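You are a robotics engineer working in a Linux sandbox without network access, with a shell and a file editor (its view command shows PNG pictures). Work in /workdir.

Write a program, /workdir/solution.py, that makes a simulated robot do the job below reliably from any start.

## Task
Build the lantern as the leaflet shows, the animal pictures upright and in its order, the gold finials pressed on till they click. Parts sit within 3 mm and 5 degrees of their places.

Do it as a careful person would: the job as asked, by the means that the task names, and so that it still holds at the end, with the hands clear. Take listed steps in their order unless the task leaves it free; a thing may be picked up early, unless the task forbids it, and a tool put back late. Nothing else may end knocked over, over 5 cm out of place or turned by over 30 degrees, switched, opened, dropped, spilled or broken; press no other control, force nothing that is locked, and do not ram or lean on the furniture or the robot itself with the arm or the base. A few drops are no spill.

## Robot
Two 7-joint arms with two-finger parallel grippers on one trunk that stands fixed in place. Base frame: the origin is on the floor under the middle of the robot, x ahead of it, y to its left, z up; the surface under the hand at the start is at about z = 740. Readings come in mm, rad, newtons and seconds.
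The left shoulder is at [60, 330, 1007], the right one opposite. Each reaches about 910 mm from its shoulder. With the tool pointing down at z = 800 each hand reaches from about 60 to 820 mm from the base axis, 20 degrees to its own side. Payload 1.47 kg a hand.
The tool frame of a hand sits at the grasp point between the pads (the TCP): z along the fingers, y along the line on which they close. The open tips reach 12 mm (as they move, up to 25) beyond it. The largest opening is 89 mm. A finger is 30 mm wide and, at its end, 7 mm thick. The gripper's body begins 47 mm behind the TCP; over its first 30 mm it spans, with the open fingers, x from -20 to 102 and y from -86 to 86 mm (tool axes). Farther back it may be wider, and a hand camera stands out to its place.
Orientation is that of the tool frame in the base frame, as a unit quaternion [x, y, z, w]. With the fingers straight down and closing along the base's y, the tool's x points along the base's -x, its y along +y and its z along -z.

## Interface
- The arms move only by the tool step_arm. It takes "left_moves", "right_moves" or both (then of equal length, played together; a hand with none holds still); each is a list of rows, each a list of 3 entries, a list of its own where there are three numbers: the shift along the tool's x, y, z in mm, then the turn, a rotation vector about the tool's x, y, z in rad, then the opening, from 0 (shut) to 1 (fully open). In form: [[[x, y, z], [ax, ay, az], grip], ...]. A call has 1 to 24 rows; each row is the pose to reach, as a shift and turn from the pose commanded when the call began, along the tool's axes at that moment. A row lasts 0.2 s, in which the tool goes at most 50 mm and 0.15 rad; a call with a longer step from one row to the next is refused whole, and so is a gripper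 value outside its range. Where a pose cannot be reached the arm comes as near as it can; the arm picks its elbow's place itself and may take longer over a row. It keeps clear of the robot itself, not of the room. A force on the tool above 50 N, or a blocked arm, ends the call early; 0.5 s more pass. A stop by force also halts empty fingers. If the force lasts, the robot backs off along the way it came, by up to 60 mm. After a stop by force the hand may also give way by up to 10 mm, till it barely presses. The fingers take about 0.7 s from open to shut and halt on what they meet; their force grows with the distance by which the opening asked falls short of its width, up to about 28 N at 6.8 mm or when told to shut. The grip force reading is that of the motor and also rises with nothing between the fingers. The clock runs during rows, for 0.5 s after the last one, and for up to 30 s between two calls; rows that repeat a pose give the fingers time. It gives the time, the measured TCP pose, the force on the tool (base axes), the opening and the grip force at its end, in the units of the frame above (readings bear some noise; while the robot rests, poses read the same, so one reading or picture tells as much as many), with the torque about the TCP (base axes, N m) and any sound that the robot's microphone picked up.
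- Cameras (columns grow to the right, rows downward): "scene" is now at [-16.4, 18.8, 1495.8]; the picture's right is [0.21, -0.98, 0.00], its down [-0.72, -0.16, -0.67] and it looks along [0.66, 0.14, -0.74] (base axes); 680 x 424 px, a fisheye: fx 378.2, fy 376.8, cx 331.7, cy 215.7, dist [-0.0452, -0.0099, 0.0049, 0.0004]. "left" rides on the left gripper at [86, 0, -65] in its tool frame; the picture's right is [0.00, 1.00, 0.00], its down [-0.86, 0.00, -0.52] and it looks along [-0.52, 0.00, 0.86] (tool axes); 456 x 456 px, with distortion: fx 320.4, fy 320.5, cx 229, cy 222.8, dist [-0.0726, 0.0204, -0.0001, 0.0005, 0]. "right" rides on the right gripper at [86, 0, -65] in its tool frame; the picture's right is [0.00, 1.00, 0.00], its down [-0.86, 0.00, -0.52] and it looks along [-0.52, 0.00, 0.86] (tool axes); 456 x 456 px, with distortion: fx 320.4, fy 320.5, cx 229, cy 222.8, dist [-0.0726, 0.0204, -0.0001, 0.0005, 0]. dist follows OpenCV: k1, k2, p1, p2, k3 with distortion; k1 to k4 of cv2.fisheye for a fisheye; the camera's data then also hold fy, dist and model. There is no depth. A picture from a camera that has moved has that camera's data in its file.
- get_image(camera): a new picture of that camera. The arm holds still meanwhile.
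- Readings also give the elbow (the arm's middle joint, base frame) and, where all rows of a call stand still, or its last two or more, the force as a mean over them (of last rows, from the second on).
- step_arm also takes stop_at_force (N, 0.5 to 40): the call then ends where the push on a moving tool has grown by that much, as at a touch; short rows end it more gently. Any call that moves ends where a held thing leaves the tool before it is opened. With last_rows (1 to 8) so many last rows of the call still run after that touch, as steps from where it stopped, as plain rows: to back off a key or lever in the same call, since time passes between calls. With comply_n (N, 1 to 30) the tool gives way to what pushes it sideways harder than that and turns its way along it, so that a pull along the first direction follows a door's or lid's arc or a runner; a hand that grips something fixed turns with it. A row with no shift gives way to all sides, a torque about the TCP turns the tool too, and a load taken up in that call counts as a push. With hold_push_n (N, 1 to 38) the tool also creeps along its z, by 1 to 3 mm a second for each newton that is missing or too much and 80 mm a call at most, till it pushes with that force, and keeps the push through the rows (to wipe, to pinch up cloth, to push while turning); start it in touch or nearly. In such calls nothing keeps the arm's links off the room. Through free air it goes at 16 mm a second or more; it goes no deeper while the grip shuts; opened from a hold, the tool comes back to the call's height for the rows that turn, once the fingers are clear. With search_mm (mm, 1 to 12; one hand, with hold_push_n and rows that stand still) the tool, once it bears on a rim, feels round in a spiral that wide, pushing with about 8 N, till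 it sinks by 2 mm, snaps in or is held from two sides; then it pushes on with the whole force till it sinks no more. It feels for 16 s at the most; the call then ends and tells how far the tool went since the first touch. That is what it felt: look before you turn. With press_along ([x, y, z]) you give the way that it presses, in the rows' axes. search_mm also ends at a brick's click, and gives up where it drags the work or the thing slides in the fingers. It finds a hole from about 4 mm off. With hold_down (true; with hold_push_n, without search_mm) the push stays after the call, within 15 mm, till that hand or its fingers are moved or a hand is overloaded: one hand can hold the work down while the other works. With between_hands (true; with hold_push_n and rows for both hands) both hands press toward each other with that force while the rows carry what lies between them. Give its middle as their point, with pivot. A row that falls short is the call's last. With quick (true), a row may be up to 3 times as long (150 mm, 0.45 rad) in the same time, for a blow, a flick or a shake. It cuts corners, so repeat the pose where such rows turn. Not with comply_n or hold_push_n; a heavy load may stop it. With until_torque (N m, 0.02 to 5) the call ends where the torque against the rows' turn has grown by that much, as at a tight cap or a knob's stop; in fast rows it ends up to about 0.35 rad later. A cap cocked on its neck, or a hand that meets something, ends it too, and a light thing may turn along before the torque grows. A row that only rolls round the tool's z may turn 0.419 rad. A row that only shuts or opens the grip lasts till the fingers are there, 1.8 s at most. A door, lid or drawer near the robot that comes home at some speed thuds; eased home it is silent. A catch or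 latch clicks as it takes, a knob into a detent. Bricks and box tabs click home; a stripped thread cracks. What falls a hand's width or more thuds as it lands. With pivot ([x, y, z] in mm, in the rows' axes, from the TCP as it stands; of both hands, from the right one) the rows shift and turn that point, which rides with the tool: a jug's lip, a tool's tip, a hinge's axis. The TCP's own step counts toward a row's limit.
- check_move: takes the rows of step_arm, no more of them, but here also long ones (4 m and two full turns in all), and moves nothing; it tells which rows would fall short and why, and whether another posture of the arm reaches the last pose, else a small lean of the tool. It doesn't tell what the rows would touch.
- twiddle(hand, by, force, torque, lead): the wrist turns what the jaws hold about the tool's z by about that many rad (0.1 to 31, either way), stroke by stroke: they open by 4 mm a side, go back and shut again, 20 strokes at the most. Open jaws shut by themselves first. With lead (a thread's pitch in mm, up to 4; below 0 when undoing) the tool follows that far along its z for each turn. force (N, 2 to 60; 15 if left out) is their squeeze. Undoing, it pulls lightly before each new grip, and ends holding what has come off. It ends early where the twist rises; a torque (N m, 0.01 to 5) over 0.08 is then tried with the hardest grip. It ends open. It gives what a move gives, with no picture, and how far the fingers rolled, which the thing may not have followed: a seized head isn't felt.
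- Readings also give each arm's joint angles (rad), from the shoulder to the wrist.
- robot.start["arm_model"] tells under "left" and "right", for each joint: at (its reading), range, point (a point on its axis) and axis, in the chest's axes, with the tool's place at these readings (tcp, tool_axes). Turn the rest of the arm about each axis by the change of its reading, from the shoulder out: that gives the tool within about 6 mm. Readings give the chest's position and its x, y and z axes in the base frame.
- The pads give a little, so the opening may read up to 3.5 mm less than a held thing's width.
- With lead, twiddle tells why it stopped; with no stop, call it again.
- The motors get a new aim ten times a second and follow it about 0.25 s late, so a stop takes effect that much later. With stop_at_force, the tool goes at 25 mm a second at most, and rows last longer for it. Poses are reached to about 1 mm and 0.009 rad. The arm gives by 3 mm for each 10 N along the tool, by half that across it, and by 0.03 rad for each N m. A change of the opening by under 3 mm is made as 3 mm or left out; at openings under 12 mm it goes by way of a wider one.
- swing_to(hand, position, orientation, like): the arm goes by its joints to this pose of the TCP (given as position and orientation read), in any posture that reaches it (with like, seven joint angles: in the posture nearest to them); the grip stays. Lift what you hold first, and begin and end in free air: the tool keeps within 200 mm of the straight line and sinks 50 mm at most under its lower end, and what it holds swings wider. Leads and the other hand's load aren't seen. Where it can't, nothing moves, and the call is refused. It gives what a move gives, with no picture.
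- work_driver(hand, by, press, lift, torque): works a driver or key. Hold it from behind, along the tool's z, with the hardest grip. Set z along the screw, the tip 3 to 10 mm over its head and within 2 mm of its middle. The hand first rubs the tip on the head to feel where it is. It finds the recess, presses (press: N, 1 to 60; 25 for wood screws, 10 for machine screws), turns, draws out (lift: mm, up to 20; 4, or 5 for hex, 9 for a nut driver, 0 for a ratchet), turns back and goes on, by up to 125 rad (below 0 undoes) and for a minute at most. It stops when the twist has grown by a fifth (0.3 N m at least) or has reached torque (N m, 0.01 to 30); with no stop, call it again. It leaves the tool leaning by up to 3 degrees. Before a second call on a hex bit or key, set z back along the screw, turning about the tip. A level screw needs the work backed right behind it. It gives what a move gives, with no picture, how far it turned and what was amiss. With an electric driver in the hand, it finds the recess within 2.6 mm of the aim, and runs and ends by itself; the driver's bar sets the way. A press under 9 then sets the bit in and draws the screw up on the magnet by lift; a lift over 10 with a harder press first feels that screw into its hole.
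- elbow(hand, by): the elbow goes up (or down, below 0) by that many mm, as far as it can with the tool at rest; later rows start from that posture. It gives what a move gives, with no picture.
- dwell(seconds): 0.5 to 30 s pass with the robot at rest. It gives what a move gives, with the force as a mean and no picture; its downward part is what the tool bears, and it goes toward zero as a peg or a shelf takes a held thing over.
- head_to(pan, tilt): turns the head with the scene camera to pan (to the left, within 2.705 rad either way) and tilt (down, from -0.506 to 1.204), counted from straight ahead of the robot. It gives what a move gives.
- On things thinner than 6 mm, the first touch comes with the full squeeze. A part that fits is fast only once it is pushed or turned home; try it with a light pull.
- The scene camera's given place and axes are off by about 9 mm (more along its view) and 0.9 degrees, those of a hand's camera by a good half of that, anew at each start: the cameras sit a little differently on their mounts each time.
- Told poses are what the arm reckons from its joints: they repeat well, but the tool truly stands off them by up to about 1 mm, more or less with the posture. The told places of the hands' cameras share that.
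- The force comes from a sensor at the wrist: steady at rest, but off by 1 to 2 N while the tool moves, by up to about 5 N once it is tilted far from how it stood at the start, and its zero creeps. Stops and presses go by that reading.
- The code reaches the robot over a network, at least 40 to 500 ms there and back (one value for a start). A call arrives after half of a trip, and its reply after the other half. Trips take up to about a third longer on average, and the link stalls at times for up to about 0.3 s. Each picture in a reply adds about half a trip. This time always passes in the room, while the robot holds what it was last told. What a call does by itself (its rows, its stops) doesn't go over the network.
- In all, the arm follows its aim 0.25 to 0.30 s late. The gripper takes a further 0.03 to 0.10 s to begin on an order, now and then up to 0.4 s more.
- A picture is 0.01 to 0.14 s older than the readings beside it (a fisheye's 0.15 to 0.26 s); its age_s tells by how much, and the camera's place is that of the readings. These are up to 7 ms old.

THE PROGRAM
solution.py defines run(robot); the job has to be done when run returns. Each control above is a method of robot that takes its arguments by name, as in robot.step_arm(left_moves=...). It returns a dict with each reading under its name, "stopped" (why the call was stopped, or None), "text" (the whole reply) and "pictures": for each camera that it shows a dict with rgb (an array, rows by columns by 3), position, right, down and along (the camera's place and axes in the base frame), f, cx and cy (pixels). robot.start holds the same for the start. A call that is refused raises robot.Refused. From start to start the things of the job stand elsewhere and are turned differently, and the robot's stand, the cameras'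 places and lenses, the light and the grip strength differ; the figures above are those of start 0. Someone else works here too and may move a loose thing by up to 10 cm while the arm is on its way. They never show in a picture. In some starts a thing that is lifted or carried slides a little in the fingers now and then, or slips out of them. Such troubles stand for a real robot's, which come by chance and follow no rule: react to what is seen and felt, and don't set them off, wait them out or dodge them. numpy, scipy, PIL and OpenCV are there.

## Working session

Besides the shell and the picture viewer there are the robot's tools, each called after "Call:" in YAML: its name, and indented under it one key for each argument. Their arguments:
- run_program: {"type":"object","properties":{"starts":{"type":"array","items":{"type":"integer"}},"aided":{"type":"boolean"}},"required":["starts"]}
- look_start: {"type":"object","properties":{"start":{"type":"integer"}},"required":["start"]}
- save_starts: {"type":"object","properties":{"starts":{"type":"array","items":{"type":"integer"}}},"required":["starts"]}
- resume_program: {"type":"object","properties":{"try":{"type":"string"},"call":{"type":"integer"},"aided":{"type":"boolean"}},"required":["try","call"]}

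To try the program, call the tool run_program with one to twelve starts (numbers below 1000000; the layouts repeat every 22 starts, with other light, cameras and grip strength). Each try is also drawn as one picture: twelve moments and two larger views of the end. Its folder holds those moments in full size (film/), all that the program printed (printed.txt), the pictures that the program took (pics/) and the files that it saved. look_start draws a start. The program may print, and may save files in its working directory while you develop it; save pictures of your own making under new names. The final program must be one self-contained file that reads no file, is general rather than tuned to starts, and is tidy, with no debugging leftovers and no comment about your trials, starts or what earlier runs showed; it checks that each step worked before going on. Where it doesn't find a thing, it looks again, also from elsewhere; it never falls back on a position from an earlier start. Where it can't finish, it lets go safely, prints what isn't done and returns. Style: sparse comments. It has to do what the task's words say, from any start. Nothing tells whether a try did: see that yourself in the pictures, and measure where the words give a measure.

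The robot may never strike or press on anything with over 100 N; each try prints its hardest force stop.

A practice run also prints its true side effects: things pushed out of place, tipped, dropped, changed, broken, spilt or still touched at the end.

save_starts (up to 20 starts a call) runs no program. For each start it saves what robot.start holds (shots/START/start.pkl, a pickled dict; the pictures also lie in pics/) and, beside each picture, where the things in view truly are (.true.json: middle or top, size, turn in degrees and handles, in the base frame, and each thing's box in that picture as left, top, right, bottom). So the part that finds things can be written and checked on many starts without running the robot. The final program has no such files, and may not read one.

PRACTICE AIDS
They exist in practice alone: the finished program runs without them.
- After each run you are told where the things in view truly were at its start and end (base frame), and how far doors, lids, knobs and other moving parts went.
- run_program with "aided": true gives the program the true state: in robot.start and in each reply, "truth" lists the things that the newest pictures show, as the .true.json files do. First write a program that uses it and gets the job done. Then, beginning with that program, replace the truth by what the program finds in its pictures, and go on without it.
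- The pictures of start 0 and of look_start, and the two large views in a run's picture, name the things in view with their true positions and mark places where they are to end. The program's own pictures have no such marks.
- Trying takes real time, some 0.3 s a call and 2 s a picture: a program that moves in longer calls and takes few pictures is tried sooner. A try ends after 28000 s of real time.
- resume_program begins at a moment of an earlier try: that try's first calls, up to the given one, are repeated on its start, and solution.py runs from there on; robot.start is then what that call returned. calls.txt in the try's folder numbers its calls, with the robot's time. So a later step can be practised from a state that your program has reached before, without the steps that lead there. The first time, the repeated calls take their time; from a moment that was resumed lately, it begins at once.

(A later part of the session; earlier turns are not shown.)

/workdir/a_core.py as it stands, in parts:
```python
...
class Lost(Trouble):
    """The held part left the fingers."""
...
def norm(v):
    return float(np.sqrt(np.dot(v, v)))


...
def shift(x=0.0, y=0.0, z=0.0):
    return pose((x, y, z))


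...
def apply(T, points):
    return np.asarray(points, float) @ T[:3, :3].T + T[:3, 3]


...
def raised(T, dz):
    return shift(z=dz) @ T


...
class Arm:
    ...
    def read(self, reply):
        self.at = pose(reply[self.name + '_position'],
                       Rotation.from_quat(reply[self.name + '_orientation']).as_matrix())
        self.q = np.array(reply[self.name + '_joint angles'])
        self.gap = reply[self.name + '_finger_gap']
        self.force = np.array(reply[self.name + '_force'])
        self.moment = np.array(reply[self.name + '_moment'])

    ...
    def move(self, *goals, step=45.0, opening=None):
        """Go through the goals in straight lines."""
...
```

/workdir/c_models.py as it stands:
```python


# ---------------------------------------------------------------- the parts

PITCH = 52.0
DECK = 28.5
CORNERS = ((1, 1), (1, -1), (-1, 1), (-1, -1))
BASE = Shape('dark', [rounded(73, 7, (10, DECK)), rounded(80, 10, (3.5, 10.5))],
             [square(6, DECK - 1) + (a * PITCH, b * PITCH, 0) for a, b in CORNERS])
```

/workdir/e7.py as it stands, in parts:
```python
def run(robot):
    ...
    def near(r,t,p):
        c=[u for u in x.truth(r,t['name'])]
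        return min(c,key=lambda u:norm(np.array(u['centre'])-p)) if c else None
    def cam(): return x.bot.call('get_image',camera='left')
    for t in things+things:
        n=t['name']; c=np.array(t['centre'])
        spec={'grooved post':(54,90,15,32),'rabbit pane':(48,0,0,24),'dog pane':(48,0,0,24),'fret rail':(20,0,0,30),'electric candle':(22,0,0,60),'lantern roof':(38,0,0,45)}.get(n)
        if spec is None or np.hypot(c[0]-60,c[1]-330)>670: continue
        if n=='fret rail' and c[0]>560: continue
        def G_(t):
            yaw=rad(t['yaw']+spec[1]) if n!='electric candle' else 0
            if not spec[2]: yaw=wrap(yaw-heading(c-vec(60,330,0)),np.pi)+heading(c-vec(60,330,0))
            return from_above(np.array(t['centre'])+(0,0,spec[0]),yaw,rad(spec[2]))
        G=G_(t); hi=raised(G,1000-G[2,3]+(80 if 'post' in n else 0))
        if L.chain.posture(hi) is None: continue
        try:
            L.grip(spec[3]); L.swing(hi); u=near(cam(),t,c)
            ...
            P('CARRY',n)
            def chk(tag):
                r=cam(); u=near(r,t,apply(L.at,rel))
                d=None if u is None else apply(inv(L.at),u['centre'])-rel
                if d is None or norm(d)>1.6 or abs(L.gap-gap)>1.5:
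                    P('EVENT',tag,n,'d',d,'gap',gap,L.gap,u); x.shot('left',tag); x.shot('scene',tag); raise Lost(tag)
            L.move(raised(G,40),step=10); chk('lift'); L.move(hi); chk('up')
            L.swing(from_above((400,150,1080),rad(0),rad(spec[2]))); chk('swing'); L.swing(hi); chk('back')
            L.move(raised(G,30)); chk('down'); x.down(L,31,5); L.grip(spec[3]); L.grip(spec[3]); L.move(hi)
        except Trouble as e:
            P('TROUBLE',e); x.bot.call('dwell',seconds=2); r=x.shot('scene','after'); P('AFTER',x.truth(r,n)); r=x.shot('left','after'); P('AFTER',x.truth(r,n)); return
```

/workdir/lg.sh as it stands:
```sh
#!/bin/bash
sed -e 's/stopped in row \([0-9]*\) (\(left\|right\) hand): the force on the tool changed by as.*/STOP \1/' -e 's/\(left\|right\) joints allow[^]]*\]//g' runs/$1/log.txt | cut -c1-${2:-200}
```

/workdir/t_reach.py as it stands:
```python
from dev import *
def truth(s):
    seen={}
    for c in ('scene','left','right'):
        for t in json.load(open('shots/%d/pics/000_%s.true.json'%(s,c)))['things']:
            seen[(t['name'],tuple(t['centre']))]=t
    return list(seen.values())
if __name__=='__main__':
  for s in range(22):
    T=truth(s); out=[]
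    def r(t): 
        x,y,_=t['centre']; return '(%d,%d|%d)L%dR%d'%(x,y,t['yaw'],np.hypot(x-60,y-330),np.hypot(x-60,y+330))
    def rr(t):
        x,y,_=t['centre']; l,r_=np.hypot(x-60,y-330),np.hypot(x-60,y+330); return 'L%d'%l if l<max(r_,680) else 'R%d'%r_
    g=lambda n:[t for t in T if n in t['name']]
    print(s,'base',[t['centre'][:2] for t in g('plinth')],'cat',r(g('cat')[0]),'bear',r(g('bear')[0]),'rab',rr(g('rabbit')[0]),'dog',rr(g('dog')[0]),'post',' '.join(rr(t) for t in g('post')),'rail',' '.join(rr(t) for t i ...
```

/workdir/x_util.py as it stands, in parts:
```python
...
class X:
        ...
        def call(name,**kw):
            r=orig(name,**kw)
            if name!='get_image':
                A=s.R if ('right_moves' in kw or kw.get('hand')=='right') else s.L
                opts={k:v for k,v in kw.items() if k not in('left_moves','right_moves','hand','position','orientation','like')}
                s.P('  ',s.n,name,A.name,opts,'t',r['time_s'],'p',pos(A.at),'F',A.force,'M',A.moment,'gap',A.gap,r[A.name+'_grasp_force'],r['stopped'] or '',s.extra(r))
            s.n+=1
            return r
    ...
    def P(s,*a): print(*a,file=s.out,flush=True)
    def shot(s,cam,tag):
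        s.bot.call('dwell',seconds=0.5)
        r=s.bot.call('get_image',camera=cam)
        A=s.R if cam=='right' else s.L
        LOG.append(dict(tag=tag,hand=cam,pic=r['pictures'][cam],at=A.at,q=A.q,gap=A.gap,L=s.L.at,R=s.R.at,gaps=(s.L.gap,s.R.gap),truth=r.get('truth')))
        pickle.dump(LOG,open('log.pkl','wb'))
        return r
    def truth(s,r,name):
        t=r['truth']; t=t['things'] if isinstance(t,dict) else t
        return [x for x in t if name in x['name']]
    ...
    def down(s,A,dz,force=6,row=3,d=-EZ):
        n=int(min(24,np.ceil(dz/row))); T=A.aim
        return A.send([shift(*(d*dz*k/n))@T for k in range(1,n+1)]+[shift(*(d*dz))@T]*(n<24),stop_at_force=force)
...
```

Call:
run_program:
  starts: [100,101,102,103,104,105,106,107]
  aided: true

```text
start 100: the program ran to its end; ended at 30 s after 24 calls; force stops 0; side effects: ln post1 is still touched; picture: runs/016_start100/film.png
truly, at the start (base frame, mm): electric candle middle [533.0, -188.0, 778.0], turned -28.0 degrees; grooved post middle [731.0, 378.0, 828.0], turned -95.0 degrees; grooved post middle [727.0, 328.0, 828.0], turned -95.0 degrees; grooved post middle [723.0, 278.0, 828.0], turned -95.0 degrees; grooved post middle [719.0, 228.0, 828.0], turned -95.0 degrees; rabbit pane middle [567.0, 656.0, 794.0], turned -92.0 degrees; fret rail middle [366.0, 103.0, 751.0], turned -27.0 degrees; dog pane middle [562.0, 536.0, 794.0], turned -92.0 degrees; fret rail middle [700.0, -232.0, 751.0], turned 82.0 degrees; cat pane middle [622.0, -1.0, 794.0], turned -89.0 degrees; fret rail middle [379.0, -196.0, 751.0], turned -2.0 degrees; bear pane middle [623.0, -121.0, 794.0], turned -89.0 degrees; fret rail middle [705.0, -54.0, 751.0], turned -125.0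 degrees; top frame middle [433.0, 329.0, 761.0], turned -92.0 degrees; lantern roof middle [464.0, 496.0, 770.0], turned -87.0 degrees; gold finial middle [469.0, -179.0, 749.0], turned -6.0 degrees
truly, at the end (base frame, mm): electric candle middle [533.0, -188.0, 778.0], turned -28.0 degrees; grooved post middle [731.0, 378.0, 828.0], turned -95.0 degrees; grooved post middle [726.0, 327.0, 1025.0], turned -95.0 degrees; grooved post middle [723.0, 278.0, 828.0], turned -95.0 degrees; grooved post middle [719.0, 228.0, 828.0], turned -95.0 degrees; rabbit pane middle [567.0, 656.0, 794.0], turned -92.0 degrees; fret rail middle [366.0, 103.0, 751.0], turned -27.0 degrees; dog pane middle [562.0, 536.0, 794.0], turned -92.0 degrees; fret rail middle [700.0, -232.0, 751.0], turned 82.0 degrees; cat pane middle [622.0, -1.0, 794.0], turned -89.0 degrees; fret rail middle [379.0, -196.0, 751.0], turned -2.0 degrees; bear pane middle [623.0, -121.0, 794.0], turned -89.0 degrees; fret rail middle [705.0, -54.0, 751.0], turned -125.0 degrees; top frame middle [433.0, 329.0, 761.0], turned -92.0 degrees; lantern roof middle [464.0, 496.0, 770.0], turned -87.0 degrees; gold finial middle [469.0, -179.0, 749.0], turned -6.0 degrees

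start 101: the program ran to its end; ended at 70 s after 46 calls; force stops 0; side effects: ln post2 is still touched; picture: runs/016_start101/film.png
truly, at the start (base frame, mm): electric candle middle [726.0, 206.0, 778.0], turned 18.0 degrees; grooved post middle [725.0, 425.0, 828.0], turned -108.0 degrees; grooved post middle [710.0, 378.0, 828.0], turned -108.0 degrees; grooved post middle [694.0, 330.0, 828.0], turned -108.0 degrees; grooved post middle [679.0, 283.0, 828.0], turned -108.0 degrees; rabbit pane middle [636.0, 665.0, 794.0], turned -114.0 degrees; fret rail middle [482.0, -6.0, 751.0], turned 16.0 degrees; dog pane middle [588.0, 555.0, 794.0], turned -114.0 degrees; fret rail middle [742.0, 104.0, 751.0], turned -89.0 degrees; cat pane middle [663.0, -50.0, 794.0], turned -90.0 degrees; fret rail middle [420.0, -107.0, 751.0], turned 11.0 degrees; bear pane middle [663.0, -170.0, 794.0], turned -90.0 degrees; fret rail middle [591.0, 13.0, 751.0], turned -108.0 degrees; top frame middle [434.0, 387.0, 761.0], turned -99.0 degrees; lantern roof middle [396.0, 533.0, 770.0], turned -165.0 degrees; gold finial middle [369.0, 254.0, 749.0], turned -49.0 degrees
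truly, at the end (base frame, mm): electric candle middle [726.0, 206.0, 778.0], turned 18.0 degrees; grooved post middle [725.0, 426.0, 828.0], turned -108.0 degrees; grooved post middle [710.0, 378.0, 828.0], turned -108.0 degrees; grooved post middle [694.0, 330.0, 1024.0], turned -108.0 degrees; grooved post middle [679.0, 283.0, 828.0], turned -108.0 degrees; rabbit pane middle [636.0, 665.0, 794.0], turned -114.0 degrees; fret rail middle [482.0, -6.0, 751.0], turned 16.0 degrees; dog pane middle [588.0, 555.0, 794.0], turned -114.0 degrees; fret rail middle [742.0, 104.0, 751.0], turned -89.0 degrees; cat pane middle [663.0, -50.0, 794.0], turned -90.0 degrees; fret rail middle [420.0, -107.0, 751.0], turned 11.0 degrees; bear pane middle [663.0, -170.0, 794.0], turned -90.0 degrees; fret rail middle [591.0, 13.0, 751.0], turned -108.0 degrees; top frame middle [434.0, 387.0, 761.0], turned -99.0 degrees; lantern roof middle [396.0, 533.0, 770.0], turned -165.0 degrees; gold finial middle [369.0, 254.0, 749.0], turned -49.0 degrees

start 102: the program crashed; ended at 62 s after 49 calls; force stops 0; side effects: none; picture: runs/016_start102/film.png
truly, at the start (base frame, mm): electric candle middle [664.0, -337.0, 778.0], turned -30.0 degrees; grooved post middle [727.0, 334.0, 828.0], turned -69.0 degrees; grooved post middle [745.0, 287.0, 828.0], turned -69.0 degrees; grooved post middle [763.0, 240.0, 828.0], turned -69.0 degrees; grooved post middle [780.0, 193.0, 828.0], turned -69.0 degrees; rabbit pane middle [693.0, 614.0, 794.0], turned -111.0 degrees; fret rail middle [709.0, 40.0, 751.0], turned -79.0 degrees; dog pane middle [651.0, 502.0, 794.0], turned -111.0 degrees; fret rail middle [437.0, -207.0, 751.0], turned -116.0 degrees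; cat pane middle [713.0, -100.0, 794.0], turned -90.0 degrees; fret rail middle [807.0, 58.0, 751.0], turned 101.0 degrees; bear pane middle [713.0, -220.0, 794.0], turned -90.0 degrees; fret rail middle [433.0, -28.0, 751.0], turned 95.0 degrees; top frame middle [509.0, 337.0, 761.0], turned -90.0 degrees; lantern roof middle [398.0, 512.0, 770.0], turned -58.0 degrees; gold finial middle [522.0, -157.0, 749.0], turned -82.0 degrees
truly, at the end (base frame, mm): electric candle middle [664.0, -337.0, 778.0], turned -30.0 degrees; grooved post middle [728.0, 334.0, 828.0], turned -69.0 degrees; grooved post middle [745.0, 287.0, 828.0], turned -69.0 degrees; grooved post middle [763.0, 240.0, 828.0], turned -69.0 degrees; grooved post middle [780.0, 193.0, 828.0], turned -69.0 degrees; rabbit pane middle [693.0, 614.0, 794.0], turned -111.0 degrees; fret rail middle [709.0, 40.0, 751.0], turned -79.0 degrees; dog pane middle [656.0, 500.0, 794.0], turned -111.0 degrees; fret rail middle [437.0, -207.0, 751.0], turned -116.0 degrees; cat pane middle [713.0, -100.0, 794.0], turned -90.0 degrees; fret rail middle [807.0, 58.0, 751.0], turned 101.0 degrees; bear pane middle [713.0, -220.0, 794.0], turned -90.0 degrees; fret rail middle [433.0, -28.0, 751.0], turned 95.0 degrees; top frame middle [509.0, 337.0, 761.0], turned -90.0 degrees; lantern roof middle [398.0, 512.0, 770.0], turned -58.0 degrees; gold finial middle [522.0, -157.0, 749.0], turned -82.0 degrees
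Traceback (most recent call last):
  File "solution.py", line 665, in run
    L.grip(spec[3]); L.swing(hi); u=near(cam(),t,c)
                     ~~~~~~~^^^^
  File "solution.py", line 247, in swing
    reply = self.bot.call('swing_to', hand=self.name, position=pos(T).tolist(), like=q.tolist(),
  File "solution.py", line 592, in call
    r=orig(name,**kw)
  File "solution.py", line 265, in call
    reply = getattr(self.robot, name)(**arguments)
Refused: it found no way there; nothing moved

start 103: the program ran to its end; ended at 55 s after 46 calls; force stops 0; side effects: ln dog is still touched; picture: runs/016_start103/film.png
truly, at the start (base frame, mm): electric candle middle [649.0, -290.0, 778.0], turned -116.0 degrees; grooved post middle [730.0, 309.0, 828.0], turned -92.0 degrees; grooved post middle [729.0, 259.0, 828.0], turned -92.0 degrees; grooved post middle [727.0, 209.0, 828.0], turned -92.0 degrees; grooved post middle [726.0, 159.0, 828.0], turned -92.0 degrees; rabbit pane middle [677.0, 559.0, 794.0], turned -83.0 degrees; fret rail middle [787.0, -174.0, 751.0], turned -86.0 degrees; dog pane middle [691.0, 439.0, 794.0], turned -83.0 degrees; fret rail middle [523.0, -125.0, 751.0], turned -115.0 degrees; cat pane middle [727.0, -128.0, 794.0], turned -89.0 degrees; fret rail middle [426.0, 50.0, 751.0], turned -135.0 degrees; bear pane middle [729.0, -248.0, 794.0], turned -89.0 degrees; fret rail middle [584.0, -211.0, 751.0], turned -90.0 degrees; top frame middle [469.0, 276.0, 761.0], turned -87.0 degrees; lantern roof middle [563.0, 433.0, 770.0], turned -103.0 degrees; gold finial middle [620.0, -346.0, 749.0], turned -161.0 degrees
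truly, at the end (base frame, mm): electric candle middle [649.0, -290.0, 778.0], turned -116.0 degrees; grooved post middle [730.0, 309.0, 828.0], turned -92.0 degrees; grooved post middle [729.0, 259.0, 828.0], turned -92.0 degrees; grooved post middle [727.0, 209.0, 828.0], turned -92.0 degrees; grooved post middle [726.0, 159.0, 828.0], turned -92.0 degrees; rabbit pane middle [677.0, 558.0, 794.0], turned -83.0 degrees; fret rail middle [787.0, -174.0, 751.0], turned -86.0 degrees; dog pane middle [691.0, 440.0, 954.0], turned -83.0 degrees; fret rail middle [523.0, -125.0, 751.0], turned -115.0 degrees; cat pane middle [727.0, -128.0, 794.0], turned -89.0 degrees; fret rail middle [426.0, 50.0, 751.0], turned -135.0 degrees; bear pane middle [729.0, -248.0, 794.0], turned -89.0 degrees; fret rail middle [584.0, -211.0, 751.0], turned -90.0 degrees; top frame middle [469.0, 276.0, 761.0], turned -87.0 degrees; lantern roof middle [563.0, 433.0, 770.0], turned -103.0 degrees; gold finial middle [620.0, -346.0, 749.0], turned -161.0 degrees

start 104: the program ran to its end; ended at 58 s after 52 calls; force stops 0; side effects: ln post1 is still touched; picture: runs/016_start104/film.png
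truly, at the start (base frame, mm): electric candle middle [571.0, -233.0, 778.0], turned 98.0 degrees; grooved post middle [715.0, 305.0, 828.0], turned -104.0 degrees; grooved post middle [703.0, 257.0, 828.0], turned -104.0 degrees; grooved post middle [690.0, 208.0, 828.0], turned -104.0 degrees; grooved post middle [678.0, 160.0, 828.0], turned -104.0 degrees; rabbit pane middle [642.0, 587.0, 794.0], turned -87.0 degrees; fret rail middle [397.0, -97.0, 751.0], turned 23.0 degrees; dog pane middle [647.0, 467.0, 794.0], turned -87.0 degrees; fret rail middle [522.0, -62.0, 751.0], turned -117.0 degrees; cat pane middle [643.0, -169.0, 794.0], turned -82.0 degrees; fret rail middle [389.0, 162.0, 751.0], turned -69.0 degrees; bear pane middle [660.0, -288.0, 794.0], turned -82.0 degrees; fret rail middle [850.0, -191.0, 751.0], turned 82.0 degrees; top frame middle [512.0, 310.0, 761.0], turned -67.0 degrees; lantern roof middle [459.0, 620.0, 770.0], turned -48.0 degrees; gold finial middle [439.0, -370.0, 749.0], turned 133.0 degrees
truly, at the end (base frame, mm): electric candle middle [571.0, -233.0, 778.0], turned 98.0 degrees; grooved post middle [715.0, 304.0, 828.0], turned -104.0 degrees; grooved post middle [703.0, 256.0, 859.0], turned -104.0 degrees; grooved post middle [690.0, 208.0, 828.0], turned -104.0 degrees; grooved post middle [678.0, 160.0, 828.0], turned -104.0 degrees; rabbit pane middle [642.0, 587.0, 794.0], turned -87.0 degrees; fret rail middle [397.0, -97.0, 751.0], turned 23.0 degrees; dog pane middle [647.0, 467.0, 794.0], turned -87.0 degrees; fret rail middle [522.0, -62.0, 751.0], turned -117.0 degrees; cat pane middle [643.0, -169.0, 794.0], turned -82.0 degrees; fret rail middle [389.0, 162.0, 751.0], turned -69.0 degrees; bear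 pane middle [660.0, -288.0, 794.0], turned -82.0 degrees; fret rail middle [850.0, -191.0, 751.0], turned 82.0 degrees; top frame middle [512.0, 310.0, 761.0], turned -67.0 degrees; lantern roof middle [459.0, 620.0, 770.0], turned -48.0 degrees; gold finial middle [439.0, -370.0, 749.0], turned 133.0 degrees

start 105: the program ran to its end; ended at 78 s after 68 calls; force stops 0; side effects: ln post1 is still touched; picture: runs/016_start105/film.png
truly, at the start (base frame, mm): electric candle middle [315.0, -26.0, 778.0], turned -156.0 degrees; grooved post middle [693.0, 270.0, 828.0], turned -95.0 degrees; grooved post middle [688.0, 220.0, 828.0], turned -95.0 degrees; grooved post middle [684.0, 170.0, 828.0], turned -95.0 degrees; grooved post middle [679.0, 120.0, 828.0], turned -95.0 degrees; rabbit pane middle [652.0, 538.0, 794.0], turned -92.0 degrees; fret rail middle [452.0, -237.0, 751.0], turned 135.0 degrees; dog pane middle [649.0, 419.0, 794.0], turned -92.0 degrees; fret rail middle [376.0, -322.0, 751.0], turned 110.0 degrees; cat pane middle [662.0, -201.0, 794.0], turned -88.0 degrees; fret rail middle [443.0, -117.0, 751.0], turned -24.0 degrees; bear pane middle [666.0, -321.0, 794.0], turned -88.0 degrees; fret rail middle [589.0, -364.0, 751.0], turned 101.0 degrees; top frame middle [410.0, 250.0, 761.0], turned -66.0 degrees; lantern roof middle [396.0, 437.0, 770.0], turned 80.0 degrees; gold finial middle [608.0, -244.0, 749.0], turned 168.0 degrees
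truly, at the end (base frame, mm): electric candle middle [315.0, -26.0, 778.0], turned -156.0 degrees; grooved post middle [693.0, 269.0, 828.0], turned -95.0 degrees; grooved post middle [689.0, 220.0, 1027.0], turned -95.0 degrees; grooved post middle [684.0, 170.0, 828.0], turned -95.0 degrees; grooved post middle [679.0, 120.0, 828.0], turned -95.0 degrees; rabbit pane middle [652.0, 538.0, 794.0], turned -92.0 degrees; fret rail middle [452.0, -237.0, 751.0], turned 135.0 degrees; dog pane middle [649.0, 419.0, 794.0], turned -92.0 degrees; fret rail middle [376.0, -322.0, 751.0], turned 110.0 degrees; cat pane middle [662.0, -201.0, 794.0], turned -88.0 degrees; fret rail middle [443.0, -117.0, 751.0], turned -24.0 degrees; bear pane middle [666.0, -321.0, 794.0], turned -88.0 degrees; fret rail middle [589.0, -364.0, 751.0], turned 101.0 degrees; top frame middle [410.0, 250.0, 761.0], turned -66.0 degrees; lantern roof middle [396.0, 437.0, 770.0], turned 80.0 degrees; gold finial middle [608.0, -244.0, 749.0], turned 168.0 degrees

start 106: the program ran to its end; ended at 74 s after 68 calls; force stops 0; side effects: ln post1 is still touched; picture: runs/016_start106/film.png
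truly, at the start (base frame, mm): electric candle middle [442.0, -25.0, 778.0], turned -115.0 degrees; grooved post middle [694.0, 277.0, 828.0], turned -91.0 degrees; grooved post middle [693.0, 227.0, 828.0], turned -91.0 degrees; grooved post middle [692.0, 177.0, 828.0], turned -91.0 degrees; grooved post middle [692.0, 127.0, 828.0], turned -91.0 degrees; rabbit pane middle [655.0, 560.0, 794.0], turned -96.0 degrees; fret rail middle [752.0, -252.0, 751.0], turned 102.0 degrees; dog pane middle [642.0, 440.0, 794.0], turned -96.0 degrees; fret rail middle [385.0, -134.0, 751.0], turned 79.0 degrees; cat pane middle [641.0, -213.0, 794.0], turned -120.0 degrees; fret rail middle [656.0, -39.0, 751.0], turned 19.0 degrees; bear pane middle [580.0, -317.0, 794.0], turned -120.0 degrees; fret rail middle [419.0, -262.0, 751.0], turned 126.0 degrees; top frame middle [500.0, 298.0, 761.0], turned -53.0 degrees; lantern roof middle [499.0, 465.0, 770.0], turned -57.0 degrees; gold finial middle [485.0, -152.0, 749.0], turned -101.0 degrees
truly, at the end (base frame, mm): electric candle middle [441.0, -26.0, 778.0], turned -115.0 degrees; grooved post middle [694.0, 277.0, 828.0], turned -91.0 degrees; grooved post middle [693.0, 226.0, 1028.0], turned -91.0 degrees; grooved post middle [692.0, 177.0, 828.0], turned -91.0 degrees; grooved post middle [692.0, 127.0, 828.0], turned -91.0 degrees; rabbit pane middle [655.0, 560.0, 794.0], turned -96.0 degrees; fret rail middle [752.0, -252.0, 751.0], turned 102.0 degrees; dog pane middle [642.0, 440.0, 794.0], turned -96.0 degrees; fret rail middle [385.0, -134.0, 751.0], turned 79.0 degrees; cat pane middle [641.0, -213.0, 794.0], turned -120.0 degrees; fret rail middle [656.0, -39.0, 751.0], turned 19.0 degrees; bear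 pane middle [580.0, -317.0, 794.0], turned -120.0 degrees; fret rail middle [419.0, -262.0, 751.0], turned 126.0 degrees; top frame middle [500.0, 298.0, 761.0], turned -53.0 degrees; lantern roof middle [499.0, 465.0, 770.0], turned -57.0 degrees; gold finial middle [485.0, -152.0, 749.0], turned -101.0 degrees

start 107: the program ran to its end; ended at 55 s after 46 calls; force stops 0; side effects: ln post0 is still touched; picture: runs/016_start107/film.png
truly, at the start (base frame, mm): electric candle middle [273.0, -143.0, 778.0], turned 108.0 degrees; grooved post middle [703.0, 292.0, 828.0], turned -78.0 degrees; grooved post middle [713.0, 243.0, 828.0], turned -78.0 degrees; grooved post middle [723.0, 194.0, 828.0], turned -78.0 degrees; grooved post middle [733.0, 145.0, 828.0], turned -78.0 degrees; rabbit pane middle [652.0, 563.0, 794.0], turned -92.0 degrees; fret rail middle [665.0, -86.0, 751.0], turned 39.0 degrees; dog pane middle [647.0, 443.0, 794.0], turned -92.0 degrees; fret rail middle [411.0, -258.0, 751.0], turned -91.0 degrees; cat pane middle [663.0, -200.0, 794.0], turned -90.0 degrees; fret rail middle [554.0, -254.0, 751.0], turned -89.0 degrees; bear pane middle [663.0, -320.0, 794.0], turned -90.0 degrees; fret rail middle [471.0, -111.0, 751.0], turned 121.0 degrees; top frame middle [438.0, 221.0, 761.0], turned -86.0 degrees; lantern roof middle [387.0, 442.0, 770.0], turned 62.0 degrees; gold finial middle [393.0, 76.0, 749.0], turned 168.0 degrees
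truly, at the end (base frame, mm): electric candle middle [273.0, -144.0, 778.0], turned 108.0 degrees; grooved post middle [703.0, 291.0, 1026.0], turned -78.0 degrees; grooved post middle [713.0, 243.0, 828.0], turned -78.0 degrees; grooved post middle [723.0, 194.0, 828.0], turned -78.0 degrees; grooved post middle [733.0, 145.0, 828.0], turned -78.0 degrees; rabbit pane middle [652.0, 563.0, 794.0], turned -92.0 degrees; fret rail middle [665.0, -86.0, 751.0], turned 39.0 degrees; dog pane middle [647.0, 443.0, 794.0], turned -92.0 degrees; fret rail middle [411.0, -258.0, 751.0], turned -91.0 degrees; cat pane middle [663.0, -200.0, 794.0], turned -90.0 degrees; fret rail middle [554.0, -254.0, 751.0], turned -89.0 degrees; bear pane middle [663.0, -320.0, 794.0], turned -90.0 degrees; fret rail middle [471.0, -111.0, 751.0], turned 121.0 degrees; top frame middle [438.0, 221.0, 761.0], turned -86.0 degrees; lantern roof middle [387.0, 442.0, 770.0], turned 62.0 degrees; gold finial middle [393.0, 76.0, 749.0], turned 168.0 degrees
```

```bash
cd /workdir && for s in 100 101 102 103 104 105 106 107; do echo == $s; grep -E "^(EVENT|CARRY|TROUBLE)" runs/016_start$s/log.txt | cut -c1-230; done; ./lg.sh 016_start104 260| tail -12;  ./lg.sh 016_start100 260| tail -12; ./lg.sh 016_start102 260| tail -5
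```

```text
== 100
CARRY grooved post
EVENT up grooved post d [ 0.23  0.33 -1.9 ] gap 18.0 18.0 {'name': 'grooved post', 'centre': [726.0, 327.0, 1026.0], 'size': [18.0, 18.0, 158.0], 'yaw': -95.0, 'tilt': 0, 'foot_top_z': [947.0, 1105.0]}
TROUBLE up
== 101
CARRY grooved post
CARRY grooved post
EVENT up grooved post d [ 1.37  0.2  -1.07] gap 18.0 18.0 {'name': 'grooved post', 'centre': [694.0, 330.0, 1025.0], 'size': [18.0, 18.0, 158.0], 'yaw': -108.0, 'tilt': 0, 'foot_top_z': [945.0, 1104.0]}
TROUBLE up
== 102
CARRY grooved post
CARRY dog pane
== 103
CARRY rabbit pane
CARRY dog pane
EVENT up dog pane d [ 0.64  0.63 -2.41] gap 2.8 2.8 {'name': 'dog pane', 'centre': [691.0, 440.0, 954.0], 'size': [94.0, 3.0, 96.0], 'yaw': -83.0, 'tilt': 0, 'foot_top_z': [906.0, 1002.0]}
TROUBLE up
== 104
CARRY grooved post
CARRY grooved post
EVENT down grooved post d [-1.23  0.36  1.02] gap 18.0 18.0 {'name': 'grooved post', 'centre': [703.0, 256.0, 859.0], 'size': [18.0, 18.0, 158.0], 'yaw': -104.0, 'tilt': 1, 'foot_top_z': [780.0, 938.0]}
TROUBLE down
== 105
CARRY electric candle
CARRY grooved post
CARRY grooved post
EVENT up grooved post d [ 0.06  0.78 -1.54] gap 18.0 18.0 {'name': 'grooved post', 'centre': [688.0, 220.0, 1027.0], 'size': [18.0, 18.0, 158.0], 'yaw': -95.0, 'tilt': 0, 'foot_top_z': [948.0, 1107.0]}
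TROUBLE up
== 106
CARRY electric candle
CARRY grooved post
CARRY grooved post
EVENT up grooved post d [ 0.41  0.   -1.55] gap 18.0 18.0 {'name': 'grooved post', 'centre': [693.0, 226.0, 1028.0], 'size': [18.0, 18.0, 158.0], 'yaw': -91.0, 'tilt': 0, 'foot_top_z': [949.0, 1107.0]}
TROUBLE up
== 107
CARRY electric candle
CARRY grooved post
EVENT up grooved post d [ 1.32  0.59 -1.51] gap 18.0 18.0 {'name': 'grooved post', 'centre': [703.0, 291.0, 1027.0], 'size': [18.0, 18.0, 158.0], 'yaw': -78.0, 'tilt': 0, 'foot_top_z': [947.0, 1106.0]}
TROUBLE up
   38 swing_to left {} t 45.6 p [ 399.6  149.9 1078.6] F [ 0.3 -0.5  0.1] M [0.06 0.03 0.02] gap 18.0 28.1  
   40 swing_to left {} t 47.8 p [ 703.2  256.8 1079.3] F [ 0.  -0.1 -0.2] M [0.01 0.01 0.  ] gap 18.0 28.2  
   42 step_arm left {} t 49.5 p [703.3 256.9 913. ] F [0.3 0.2 0.2] M [-0.04  0.06 -0.02] gap 18.0 28.3  
EVENT down grooved post d [-1.23  0.36  1.02] gap 18.0 18.0 {'name': 'grooved post', 'centre': [703.0, 256.0, 859.0], 'size': [18.0, 18.0, 158.0], 'yaw': -104.0, 'tilt': 1, 'foot_top_z': [780.0, 938.0]}
   44 dwell left {'seconds': 0.5} t 50.8 p [703.2 256.7 911.2] F [ 0.2  0.1 -0.2] M [-0.03  0.04 -0.01] gap 18.0 27.3  
   46 dwell left {'seconds': 0.5} t 52.1 p [703.1 256.7 911.2] F [ 0.1  0.  -0.1] M [-0.01  0.02  0.  ] gap 18.0 28.0  
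TROUBLE down
   48 dwell left {'seconds': 2} t 55.0 p [703.1 256.7 911.2] F [ 0.3  0.2 -0.2] M [-0.04  0.05 -0.01] gap 18.0 28.6  
   49 dwell left {'seconds': 0.5} t 56.1 p [703.1 256.7 911.2] F [ 0.4  0.3 -0.3] M [-0.06  0.06 -0.02] gap 18.0 28.1  
AFTER [{'name': 'grooved post', 'centre': [715.0, 304.0, 828.0], 'size': [18.0, 18.0, 158.0], 'yaw': -104.0, 'tilt': 0, 'foot_top_z': [749.0, 907.0]}, {'name': 'grooved post', 'centre': [703.0, 256.0, 859.0], 'size': [18.0, 18.0, 158.0], 'yaw': -104.0, 'tilt':
   51 dwell left {'seconds': 0.5} t 57.4 p [703.1 256.7 911.2] F [ 0.1  0.3 -0.2] M [-0.06  0.03 -0.02] gap 18.0 27.6  
AFTER [{'name': 'grooved post', 'centre': [715.0, 304.0, 828.0], 'size': [18.0, 18.0, 158.0], 'yaw': -104.0, 'tilt': 0, 'foot_top_z': [749.0, 907.0]}, {'name': 'grooved post', 'centre': [703.0, 256.0, 859.0], 'size': [18.0, 18.0, 158.0], 'yaw': -104.0, 'tilt':
CARRY grooved post
   12 step_arm left {} t 18.1 p [726.4 328.4 921.8] F [ 0.1  0.2 -0.2] M [-0.01  0.06 -0.01] gap 18.0 27.8  
   14 step_arm left {} t 20.2 p [ 726.9  327.7 1078.9] F [ 0.2  0.2 -0.8] M [-0.02  0.06  0.  ] gap 18.0 27.6  
EVENT up grooved post d [ 0.23  0.33 -1.9 ] gap 18.0 18.0 {'name': 'grooved post', 'centre': [726.0, 327.0, 1026.0], 'size': [18.0, 18.0, 158.0], 'yaw': -95.0, 'tilt': 0, 'foot_top_z': [947.0, 1105.0]}
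   16 dwell left {'seconds': 0.5} t 21.9 p [ 726.8  327.7 1079.8] F [ 0.1  0.2 -0.1] M [-0.01  0.06 -0.01] gap 18.0 28.0  
   18 dwell left {'seconds': 0.5} t 23.7 p [ 726.8  327.7 1079.8] F [0.1 0.  0.1] M [0.04 0.06 0.  ] gap 18.0 28.2  
TROUBLE up
   20 dwell left {'seconds': 2} t 26.9 p [ 726.8  327.7 1079.8] F [ 0.1  0.  -0.1] M [0.03 0.05 0.  ] gap 18.0 28.5  
   21 dwell left {'seconds': 0.5} t 28.2 p [ 726.8  327.7 1079.8] F [ 0.2 -0.1 -0.1] M [0.03 0.07 0.  ] gap 18.0 27.4  
AFTER [{'name': 'grooved post', 'centre': [731.0, 378.0, 828.0], 'size': [18.0, 18.0, 158.0], 'yaw': -95.0, 'tilt': 0, 'foot_top_z': [749.0, 907.0]}, {'name': 'grooved post', 'centre': [726.0, 327.0, 1025.0], 'size': [18.0, 18.0, 158.0], 'yaw': -95.0, 'tilt': 
   23 dwell left {'seconds': 0.5} t 29.9 p [ 726.8  327.7 1079.8] F [ 0.1  0.  -0.1] M [0.02 0.05 0.  ] gap 18.0 28.1  
AFTER [{'name': 'grooved post', 'centre': [731.0, 378.0, 828.0], 'size': [18.0, 18.0, 158.0], 'yaw': -95.0, 'tilt': 0, 'foot_top_z': [749.0, 907.0]}, {'name': 'grooved post', 'centre': [726.0, 327.0, 1025.0], 'size': [18.0, 18.0, 158.0], 'yaw': -95.0, 'tilt': 
   44 step_arm left {'stop_at_force': 5} t 54.8 p [651.4 502.2 841.8] F [0.3 0.  0.2] M [0.01 0.04 0.  ] gap 2.9 24.9  
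   45 step_arm left {} t 56.8 p [650.5 501.8 840.6] F [ 0.3 -0.1  0.2] M [ 0.02  0.03 -0.01] gap 24.0 0.0  
   46 step_arm left {} t 57.5 p [650.6 501.8 840.9] F [0.4 0.  0.2] M [ 0.01  0.06 -0.01] gap 24.0 0.0  
   47 step_arm left {} t 59.8 p [651.9 502.6 999.5] F [ 0.4 -0.1  0.1] M [0.02 0.07 0.  ] gap 24.0 0.0  
   48 step_arm left {} t 61.6 p [ 651.9  502.6 1000.3] F [-0.1  0.1 -0.2] M [-0.02 -0.01  0.  ] gap 30.1 0.0  
```

```bash
cd /workdir && python3 - <<'E'
s=open('e7.py').read()
s=s.replace("def cam(): return x.bot.call('get_image',camera='left')","""def cam():
        x.bot.call('dwell',seconds=0.5); return x.bot.call('get_image',camera='left')""")
s=s.replace("norm(d)>1.6","norm(d)>2.2").replace("if n=='fret rail' and c[0]>560: continue","if n=='fret rail' and c[0]>560 or c[1]<-60: continue")
s=s.replace("x.shot('scene',tag); raise Lost(tag)","""x.shot('scene',tag)
                    if d is None or norm(d)>15 or abs(L.gap-gap)>1.5: raise Lost(tag)
                    rel[:]=rel+d""")
s=s.replace("L.move(raised(G,30)); chk('down'); x.down(L,31,5)","Gd=shift(*(np.array(u0['centre'])-apply(G,rel)))@G; L.move(raised(Gd,30)); chk('down'); x.down(L,31,5)")
s=s.replace("except Trouble as e:","except (Trouble,robot.Refused) as e:")
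s=s.replace("P('AFTER',x.truth(r,n))","P('AFTER',[(u['centre'],u['yaw'],u['tilt']) for u in x.truth(r,n)])")
open('e7.py','w').write(s)
E
./mk.sh a_core.py b_vision.py c_models.py x_util.py e7.py; python3 - <<'E'
from t_reach import *
for s in range(22):
    print(s,[(t['name'],t['centre'],t['size'],t['yaw']) for t in truth(s) if not any(k in t['name'] for k in ('grooved','pane','rail','finial','candle','top frame','roof')) or 'stand' in t['name'] and s<3])
E
```

```text
0 []
1 []
2 []
3 []
4 []
5 []
6 []
7 []
8 []
9 []
10 []
11 []
12 []
13 []
14 []
15 []
16 []
17 []
18 []
19 []
20 []
21 []
```

Call:
run_program:
  starts: [100,101,103,104,105,106]
  aided: true

```text
start 100: the program ran to its end; ended at 486 s after 371 calls; force stops 0; side effects: none; picture: runs/017_start100/film.png
truly, at the start (base frame, mm): electric candle middle [533.0, -188.0, 778.0], turned -28.0 degrees; grooved post middle [731.0, 378.0, 828.0], turned -95.0 degrees; grooved post middle [727.0, 328.0, 828.0], turned -95.0 degrees; grooved post middle [723.0, 278.0, 828.0], turned -95.0 degrees; grooved post middle [719.0, 228.0, 828.0], turned -95.0 degrees; rabbit pane middle [567.0, 656.0, 794.0], turned -92.0 degrees; fret rail middle [366.0, 103.0, 751.0], turned -27.0 degrees; dog pane middle [562.0, 536.0, 794.0], turned -92.0 degrees; fret rail middle [700.0, -232.0, 751.0], turned 82.0 degrees; cat pane middle [622.0, -1.0, 794.0], turned -89.0 degrees; fret rail middle [379.0, -196.0, 751.0], turned -2.0 degrees; bear pane middle [623.0, -121.0, 794.0], turned -89.0 degrees; fret rail middle [705.0, -54.0, 751.0], turned -125.0 degrees; top frame middle [433.0, 329.0, 761.0], turned -92.0 degrees; lantern roof middle [464.0, 496.0, 770.0], turned -87.0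 degrees; gold finial middle [469.0, -179.0, 749.0], turned -6.0 degrees
truly, at the end (base frame, mm): electric candle middle [533.0, -188.0, 778.0], turned -28.0 degrees; grooved post middle [731.0, 378.0, 828.0], turned -94.0 degrees; grooved post middle [727.0, 328.0, 828.0], turned -95.0 degrees; grooved post middle [724.0, 277.0, 828.0], turned -94.0 degrees; grooved post middle [719.0, 227.0, 828.0], turned -94.0 degrees; rabbit pane middle [559.0, 659.0, 794.0], turned -92.0 degrees; fret rail middle [367.0, 103.0, 751.0], turned -27.0 degrees; dog pane middle [559.0, 537.0, 794.0], turned -91.0 degrees; fret rail middle [700.0, -232.0, 751.0], turned 82.0 degrees; cat pane middle [622.0, -1.0, 794.0], turned -89.0 degrees; fret rail middle [379.0, -196.0, 751.0], turned -2.0 degrees; bear pane middle [623.0, -121.0, 794.0], turned -89.0 degrees; fret rail middle [705.0, -54.0, 751.0], turned -125.0 degrees; top frame middle [433.0, 329.0, 761.0], turned -92.0 degrees; lantern roof middle [462.0, 497.0, 770.0], turned -86.0 degrees; gold finial middle [469.0, -179.0, 749.0], turned -6.0 degrees

start 101: the program ran to its end; ended at 534 s after 339 calls; force stops 0; side effects: none; picture: runs/017_start101/film.png
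truly, at the start (base frame, mm): electric candle middle [726.0, 206.0, 778.0], turned 18.0 degrees; grooved post middle [725.0, 425.0, 828.0], turned -108.0 degrees; grooved post middle [710.0, 378.0, 828.0], turned -108.0 degrees; grooved post middle [694.0, 330.0, 828.0], turned -108.0 degrees; grooved post middle [679.0, 283.0, 828.0], turned -108.0 degrees; rabbit pane middle [636.0, 665.0, 794.0], turned -114.0 degrees; fret rail middle [482.0, -6.0, 751.0], turned 16.0 degrees; dog pane middle [588.0, 555.0, 794.0], turned -114.0 degrees; fret rail middle [742.0, 104.0, 751.0], turned -89.0 degrees; cat pane middle [663.0, -50.0, 794.0], turned -90.0 degrees; fret rail middle [420.0, -107.0, 751.0], turned 11.0 degrees; bear pane middle [663.0, -170.0, 794.0], turned -90.0 degrees; fret rail middle [591.0, 13.0, 751.0], turned -108.0 degrees; top frame middle [434.0, 387.0, 761.0], turned -99.0 degrees; lantern roof middle [396.0, 533.0, 770.0], turned -165.0 degrees; gold finial middle [369.0, 254.0, 749.0], turned -49.0 degrees
truly, at the end (base frame, mm): electric candle middle [726.0, 206.0, 778.0], turned 18.0 degrees; grooved post middle [726.0, 428.0, 828.0], turned -108.0 degrees; grooved post middle [710.0, 381.0, 828.0], turned -107.0 degrees; grooved post middle [694.0, 333.0, 828.0], turned -108.0 degrees; grooved post middle [679.0, 286.0, 828.0], turned -108.0 degrees; rabbit pane middle [628.0, 668.0, 794.0], turned -113.0 degrees; fret rail middle [523.0, 34.0, 751.0], turned 12.0 degrees; dog pane middle [584.0, 557.0, 794.0], turned -113.0 degrees; fret rail middle [742.0, 104.0, 751.0], turned -89.0 degrees; cat pane middle [663.0, -50.0, 794.0], turned -90.0 degrees; fret rail middle [420.0, -107.0, 751.0], turned 11.0 degrees; bear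 pane middle [663.0, -170.0, 794.0], turned -90.0 degrees; fret rail middle [591.0, 13.0, 751.0], turned -108.0 degrees; top frame middle [434.0, 387.0, 761.0], turned -99.0 degrees; lantern roof middle [396.0, 535.0, 770.0], turned -165.0 degrees; gold finial middle [549.0, -220.0, 749.0], turned -169.0 degrees

start 103: the program ran to its end; ended at 233 s after 195 calls; force stops 0; side effects: none; picture: runs/017_start103/film.png
truly, at the start (base frame, mm): electric candle middle [649.0, -290.0, 778.0], turned -116.0 degrees; grooved post middle [730.0, 309.0, 828.0], turned -92.0 degrees; grooved post middle [729.0, 259.0, 828.0], turned -92.0 degrees; grooved post middle [727.0, 209.0, 828.0], turned -92.0 degrees; grooved post middle [726.0, 159.0, 828.0], turned -92.0 degrees; rabbit pane middle [677.0, 559.0, 794.0], turned -83.0 degrees; fret rail middle [787.0, -174.0, 751.0], turned -86.0 degrees; dog pane middle [691.0, 439.0, 794.0], turned -83.0 degrees; fret rail middle [523.0, -125.0, 751.0], turned -115.0 degrees; cat pane middle [727.0, -128.0, 794.0], turned -89.0 degrees; fret rail middle [426.0, 50.0, 751.0], turned -135.0 degrees; bear pane middle [729.0, -248.0, 794.0], turned -89.0 degrees; fret rail middle [584.0, -211.0, 751.0], turned -90.0 degrees; top frame middle [469.0, 276.0, 761.0], turned -87.0 degrees; lantern roof middle [563.0, 433.0, 770.0], turned -103.0 degrees; gold finial middle [620.0, -346.0, 749.0], turned -161.0 degrees
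truly, at the end (base frame, mm): electric candle middle [649.0, -290.0, 778.0], turned -116.0 degrees; grooved post middle [730.0, 309.0, 828.0], turned -92.0 degrees; grooved post middle [729.0, 259.0, 828.0], turned -92.0 degrees; grooved post middle [727.0, 209.0, 828.0], turned -92.0 degrees; grooved post middle [726.0, 159.0, 828.0], turned -92.0 degrees; rabbit pane middle [672.0, 558.0, 794.0], turned -84.0 degrees; fret rail middle [787.0, -174.0, 751.0], turned -86.0 degrees; dog pane middle [686.0, 439.0, 794.0], turned -84.0 degrees; fret rail middle [523.0, -125.0, 751.0], turned -115.0 degrees; cat pane middle [727.0, -128.0, 794.0], turned -89.0 degrees; fret rail middle [426.0, 51.0, 751.0], turned -135.0 degrees; bear pane middle [729.0, -248.0, 794.0], turned -89.0 degrees; fret rail middle [584.0, -211.0, 751.0], turned -90.0 degrees; top frame middle [469.0, 276.0, 761.0], turned -87.0 degrees; lantern roof middle [561.0, 433.0, 770.0], turned -103.0 degrees; gold finial middle [620.0, -346.0, 749.0], turned -161.0 degrees

start 104: the program ran to its end; ended at 506 s after 431 calls; force stops 0; side effects: none; picture: runs/017_start104/film.png
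truly, at the start (base frame, mm): electric candle middle [571.0, -233.0, 778.0], turned 98.0 degrees; grooved post middle [715.0, 305.0, 828.0], turned -104.0 degrees; grooved post middle [703.0, 257.0, 828.0], turned -104.0 degrees; grooved post middle [690.0, 208.0, 828.0], turned -104.0 degrees; grooved post middle [678.0, 160.0, 828.0], turned -104.0 degrees; rabbit pane middle [642.0, 587.0, 794.0], turned -87.0 degrees; fret rail middle [397.0, -97.0, 751.0], turned 23.0 degrees; dog pane middle [647.0, 467.0, 794.0], turned -87.0 degrees; fret rail middle [522.0, -62.0, 751.0], turned -117.0 degrees; cat pane middle [643.0, -169.0, 794.0], turned -82.0 degrees; fret rail middle [389.0, 162.0, 751.0], turned -69.0 degrees; bear pane middle [660.0, -288.0, 794.0], turned -82.0 degrees; fret rail middle [850.0, -191.0, 751.0], turned 82.0 degrees; top frame middle [512.0, 310.0, 761.0], turned -67.0 degrees; lantern roof middle [459.0, 620.0, 770.0], turned -48.0 degrees; gold finial middle [439.0, -370.0, 749.0], turned 133.0 degrees
truly, at the end (base frame, mm): electric candle middle [571.0, -233.0, 778.0], turned 98.0 degrees; grooved post middle [715.0, 303.0, 828.0], turned -104.0 degrees; grooved post middle [703.0, 256.0, 828.0], turned -105.0 degrees; grooved post middle [691.0, 208.0, 828.0], turned -105.0 degrees; grooved post middle [678.0, 159.0, 828.0], turned -104.0 degrees; rabbit pane middle [637.0, 587.0, 794.0], turned -87.0 degrees; fret rail middle [397.0, -97.0, 751.0], turned 23.0 degrees; dog pane middle [651.0, 468.0, 794.0], turned -87.0 degrees; fret rail middle [522.0, -62.0, 751.0], turned -117.0 degrees; cat pane middle [643.0, -169.0, 794.0], turned -82.0 degrees; fret rail middle [390.0, 163.0, 751.0], turned -69.0 degrees; bear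 pane middle [660.0, -288.0, 794.0], turned -82.0 degrees; fret rail middle [850.0, -191.0, 751.0], turned 82.0 degrees; top frame middle [512.0, 310.0, 761.0], turned -67.0 degrees; lantern roof middle [460.0, 621.0, 770.0], turned -48.0 degrees; gold finial middle [439.0, -370.0, 749.0], turned 133.0 degrees

start 105: the program ran to its end; ended at 530 s after 457 calls; force stops 0; side effects: none; picture: runs/017_start105/film.png
truly, at the start (base frame, mm): electric candle middle [315.0, -26.0, 778.0], turned -156.0 degrees; grooved post middle [693.0, 270.0, 828.0], turned -95.0 degrees; grooved post middle [688.0, 220.0, 828.0], turned -95.0 degrees; grooved post middle [684.0, 170.0, 828.0], turned -95.0 degrees; grooved post middle [679.0, 120.0, 828.0], turned -95.0 degrees; rabbit pane middle [652.0, 538.0, 794.0], turned -92.0 degrees; fret rail middle [452.0, -237.0, 751.0], turned 135.0 degrees; dog pane middle [649.0, 419.0, 794.0], turned -92.0 degrees; fret rail middle [376.0, -322.0, 751.0], turned 110.0 degrees; cat pane middle [662.0, -201.0, 794.0], turned -88.0 degrees; fret rail middle [443.0, -117.0, 751.0], turned -24.0 degrees; bear pane middle [666.0, -321.0, 794.0], turned -88.0 degrees; fret rail middle [589.0, -364.0, 751.0], turned 101.0 degrees; top frame middle [410.0, 250.0, 761.0], turned -66.0 degrees; lantern roof middle [396.0, 437.0, 770.0], turned 80.0 degrees; gold finial middle [608.0, -244.0, 749.0], turned 168.0 degrees
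truly, at the end (base frame, mm): electric candle middle [315.0, -27.0, 778.0], turned -156.0 degrees; grooved post middle [694.0, 269.0, 828.0], turned -95.0 degrees; grooved post middle [688.0, 219.0, 828.0], turned -95.0 degrees; grooved post middle [684.0, 170.0, 828.0], turned -95.0 degrees; grooved post middle [679.0, 120.0, 828.0], turned -95.0 degrees; rabbit pane middle [653.0, 538.0, 794.0], turned -91.0 degrees; fret rail middle [452.0, -237.0, 751.0], turned 135.0 degrees; dog pane middle [651.0, 420.0, 794.0], turned -91.0 degrees; fret rail middle [376.0, -322.0, 751.0], turned 110.0 degrees; cat pane middle [662.0, -201.0, 794.0], turned -88.0 degrees; fret rail middle [443.0, -117.0, 751.0], turned -24.0 degrees; bear pane middle [666.0, -321.0, 794.0], turned -88.0 degrees; fret rail middle [589.0, -364.0, 751.0], turned 101.0 degrees; top frame middle [410.0, 250.0, 761.0], turned -66.0 degrees; lantern roof middle [398.0, 437.0, 770.0], turned 80.0 degrees; gold finial middle [608.0, -244.0, 749.0], turned 168.0 degrees

start 106: the program ran to its end; ended at 504 s after 457 calls; force stops 0; side effects: none; picture: runs/017_start106/film.png
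truly, at the start (base frame, mm): electric candle middle [442.0, -25.0, 778.0], turned -115.0 degrees; grooved post middle [694.0, 277.0, 828.0], turned -91.0 degrees; grooved post middle [693.0, 227.0, 828.0], turned -91.0 degrees; grooved post middle [692.0, 177.0, 828.0], turned -91.0 degrees; grooved post middle [692.0, 127.0, 828.0], turned -91.0 degrees; rabbit pane middle [655.0, 560.0, 794.0], turned -96.0 degrees; fret rail middle [752.0, -252.0, 751.0], turned 102.0 degrees; dog pane middle [642.0, 440.0, 794.0], turned -96.0 degrees; fret rail middle [385.0, -134.0, 751.0], turned 79.0 degrees; cat pane middle [641.0, -213.0, 794.0], turned -120.0 degrees; fret rail middle [656.0, -39.0, 751.0], turned 19.0 degrees; bear pane middle [580.0, -317.0, 794.0], turned -120.0 degrees; fret rail middle [419.0, -262.0, 751.0], turned 126.0 degrees; top frame middle [500.0, 298.0, 761.0], turned -53.0 degrees; lantern roof middle [499.0, 465.0, 770.0], turned -57.0 degrees; gold finial middle [485.0, -152.0, 749.0], turned -101.0 degrees
truly, at the end (base frame, mm): electric candle middle [443.0, -25.0, 778.0], turned -115.0 degrees; grooved post middle [694.0, 276.0, 828.0], turned -91.0 degrees; grooved post middle [694.0, 226.0, 828.0], turned -91.0 degrees; grooved post middle [692.0, 176.0, 828.0], turned -91.0 degrees; grooved post middle [692.0, 126.0, 828.0], turned -92.0 degrees; rabbit pane middle [649.0, 562.0, 794.0], turned -95.0 degrees; fret rail middle [752.0, -252.0, 751.0], turned 102.0 degrees; dog pane middle [637.0, 441.0, 794.0], turned -95.0 degrees; fret rail middle [385.0, -134.0, 751.0], turned 79.0 degrees; cat pane middle [641.0, -213.0, 794.0], turned -120.0 degrees; fret rail middle [656.0, -39.0, 751.0], turned 19.0 degrees; bear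 pane middle [580.0, -317.0, 794.0], turned -120.0 degrees; fret rail middle [419.0, -262.0, 751.0], turned 126.0 degrees; top frame middle [500.0, 298.0, 761.0], turned -53.0 degrees; lantern roof middle [499.0, 465.0, 770.0], turned -57.0 degrees; gold finial middle [485.0, -152.0, 749.0], turned -101.0 degrees
```

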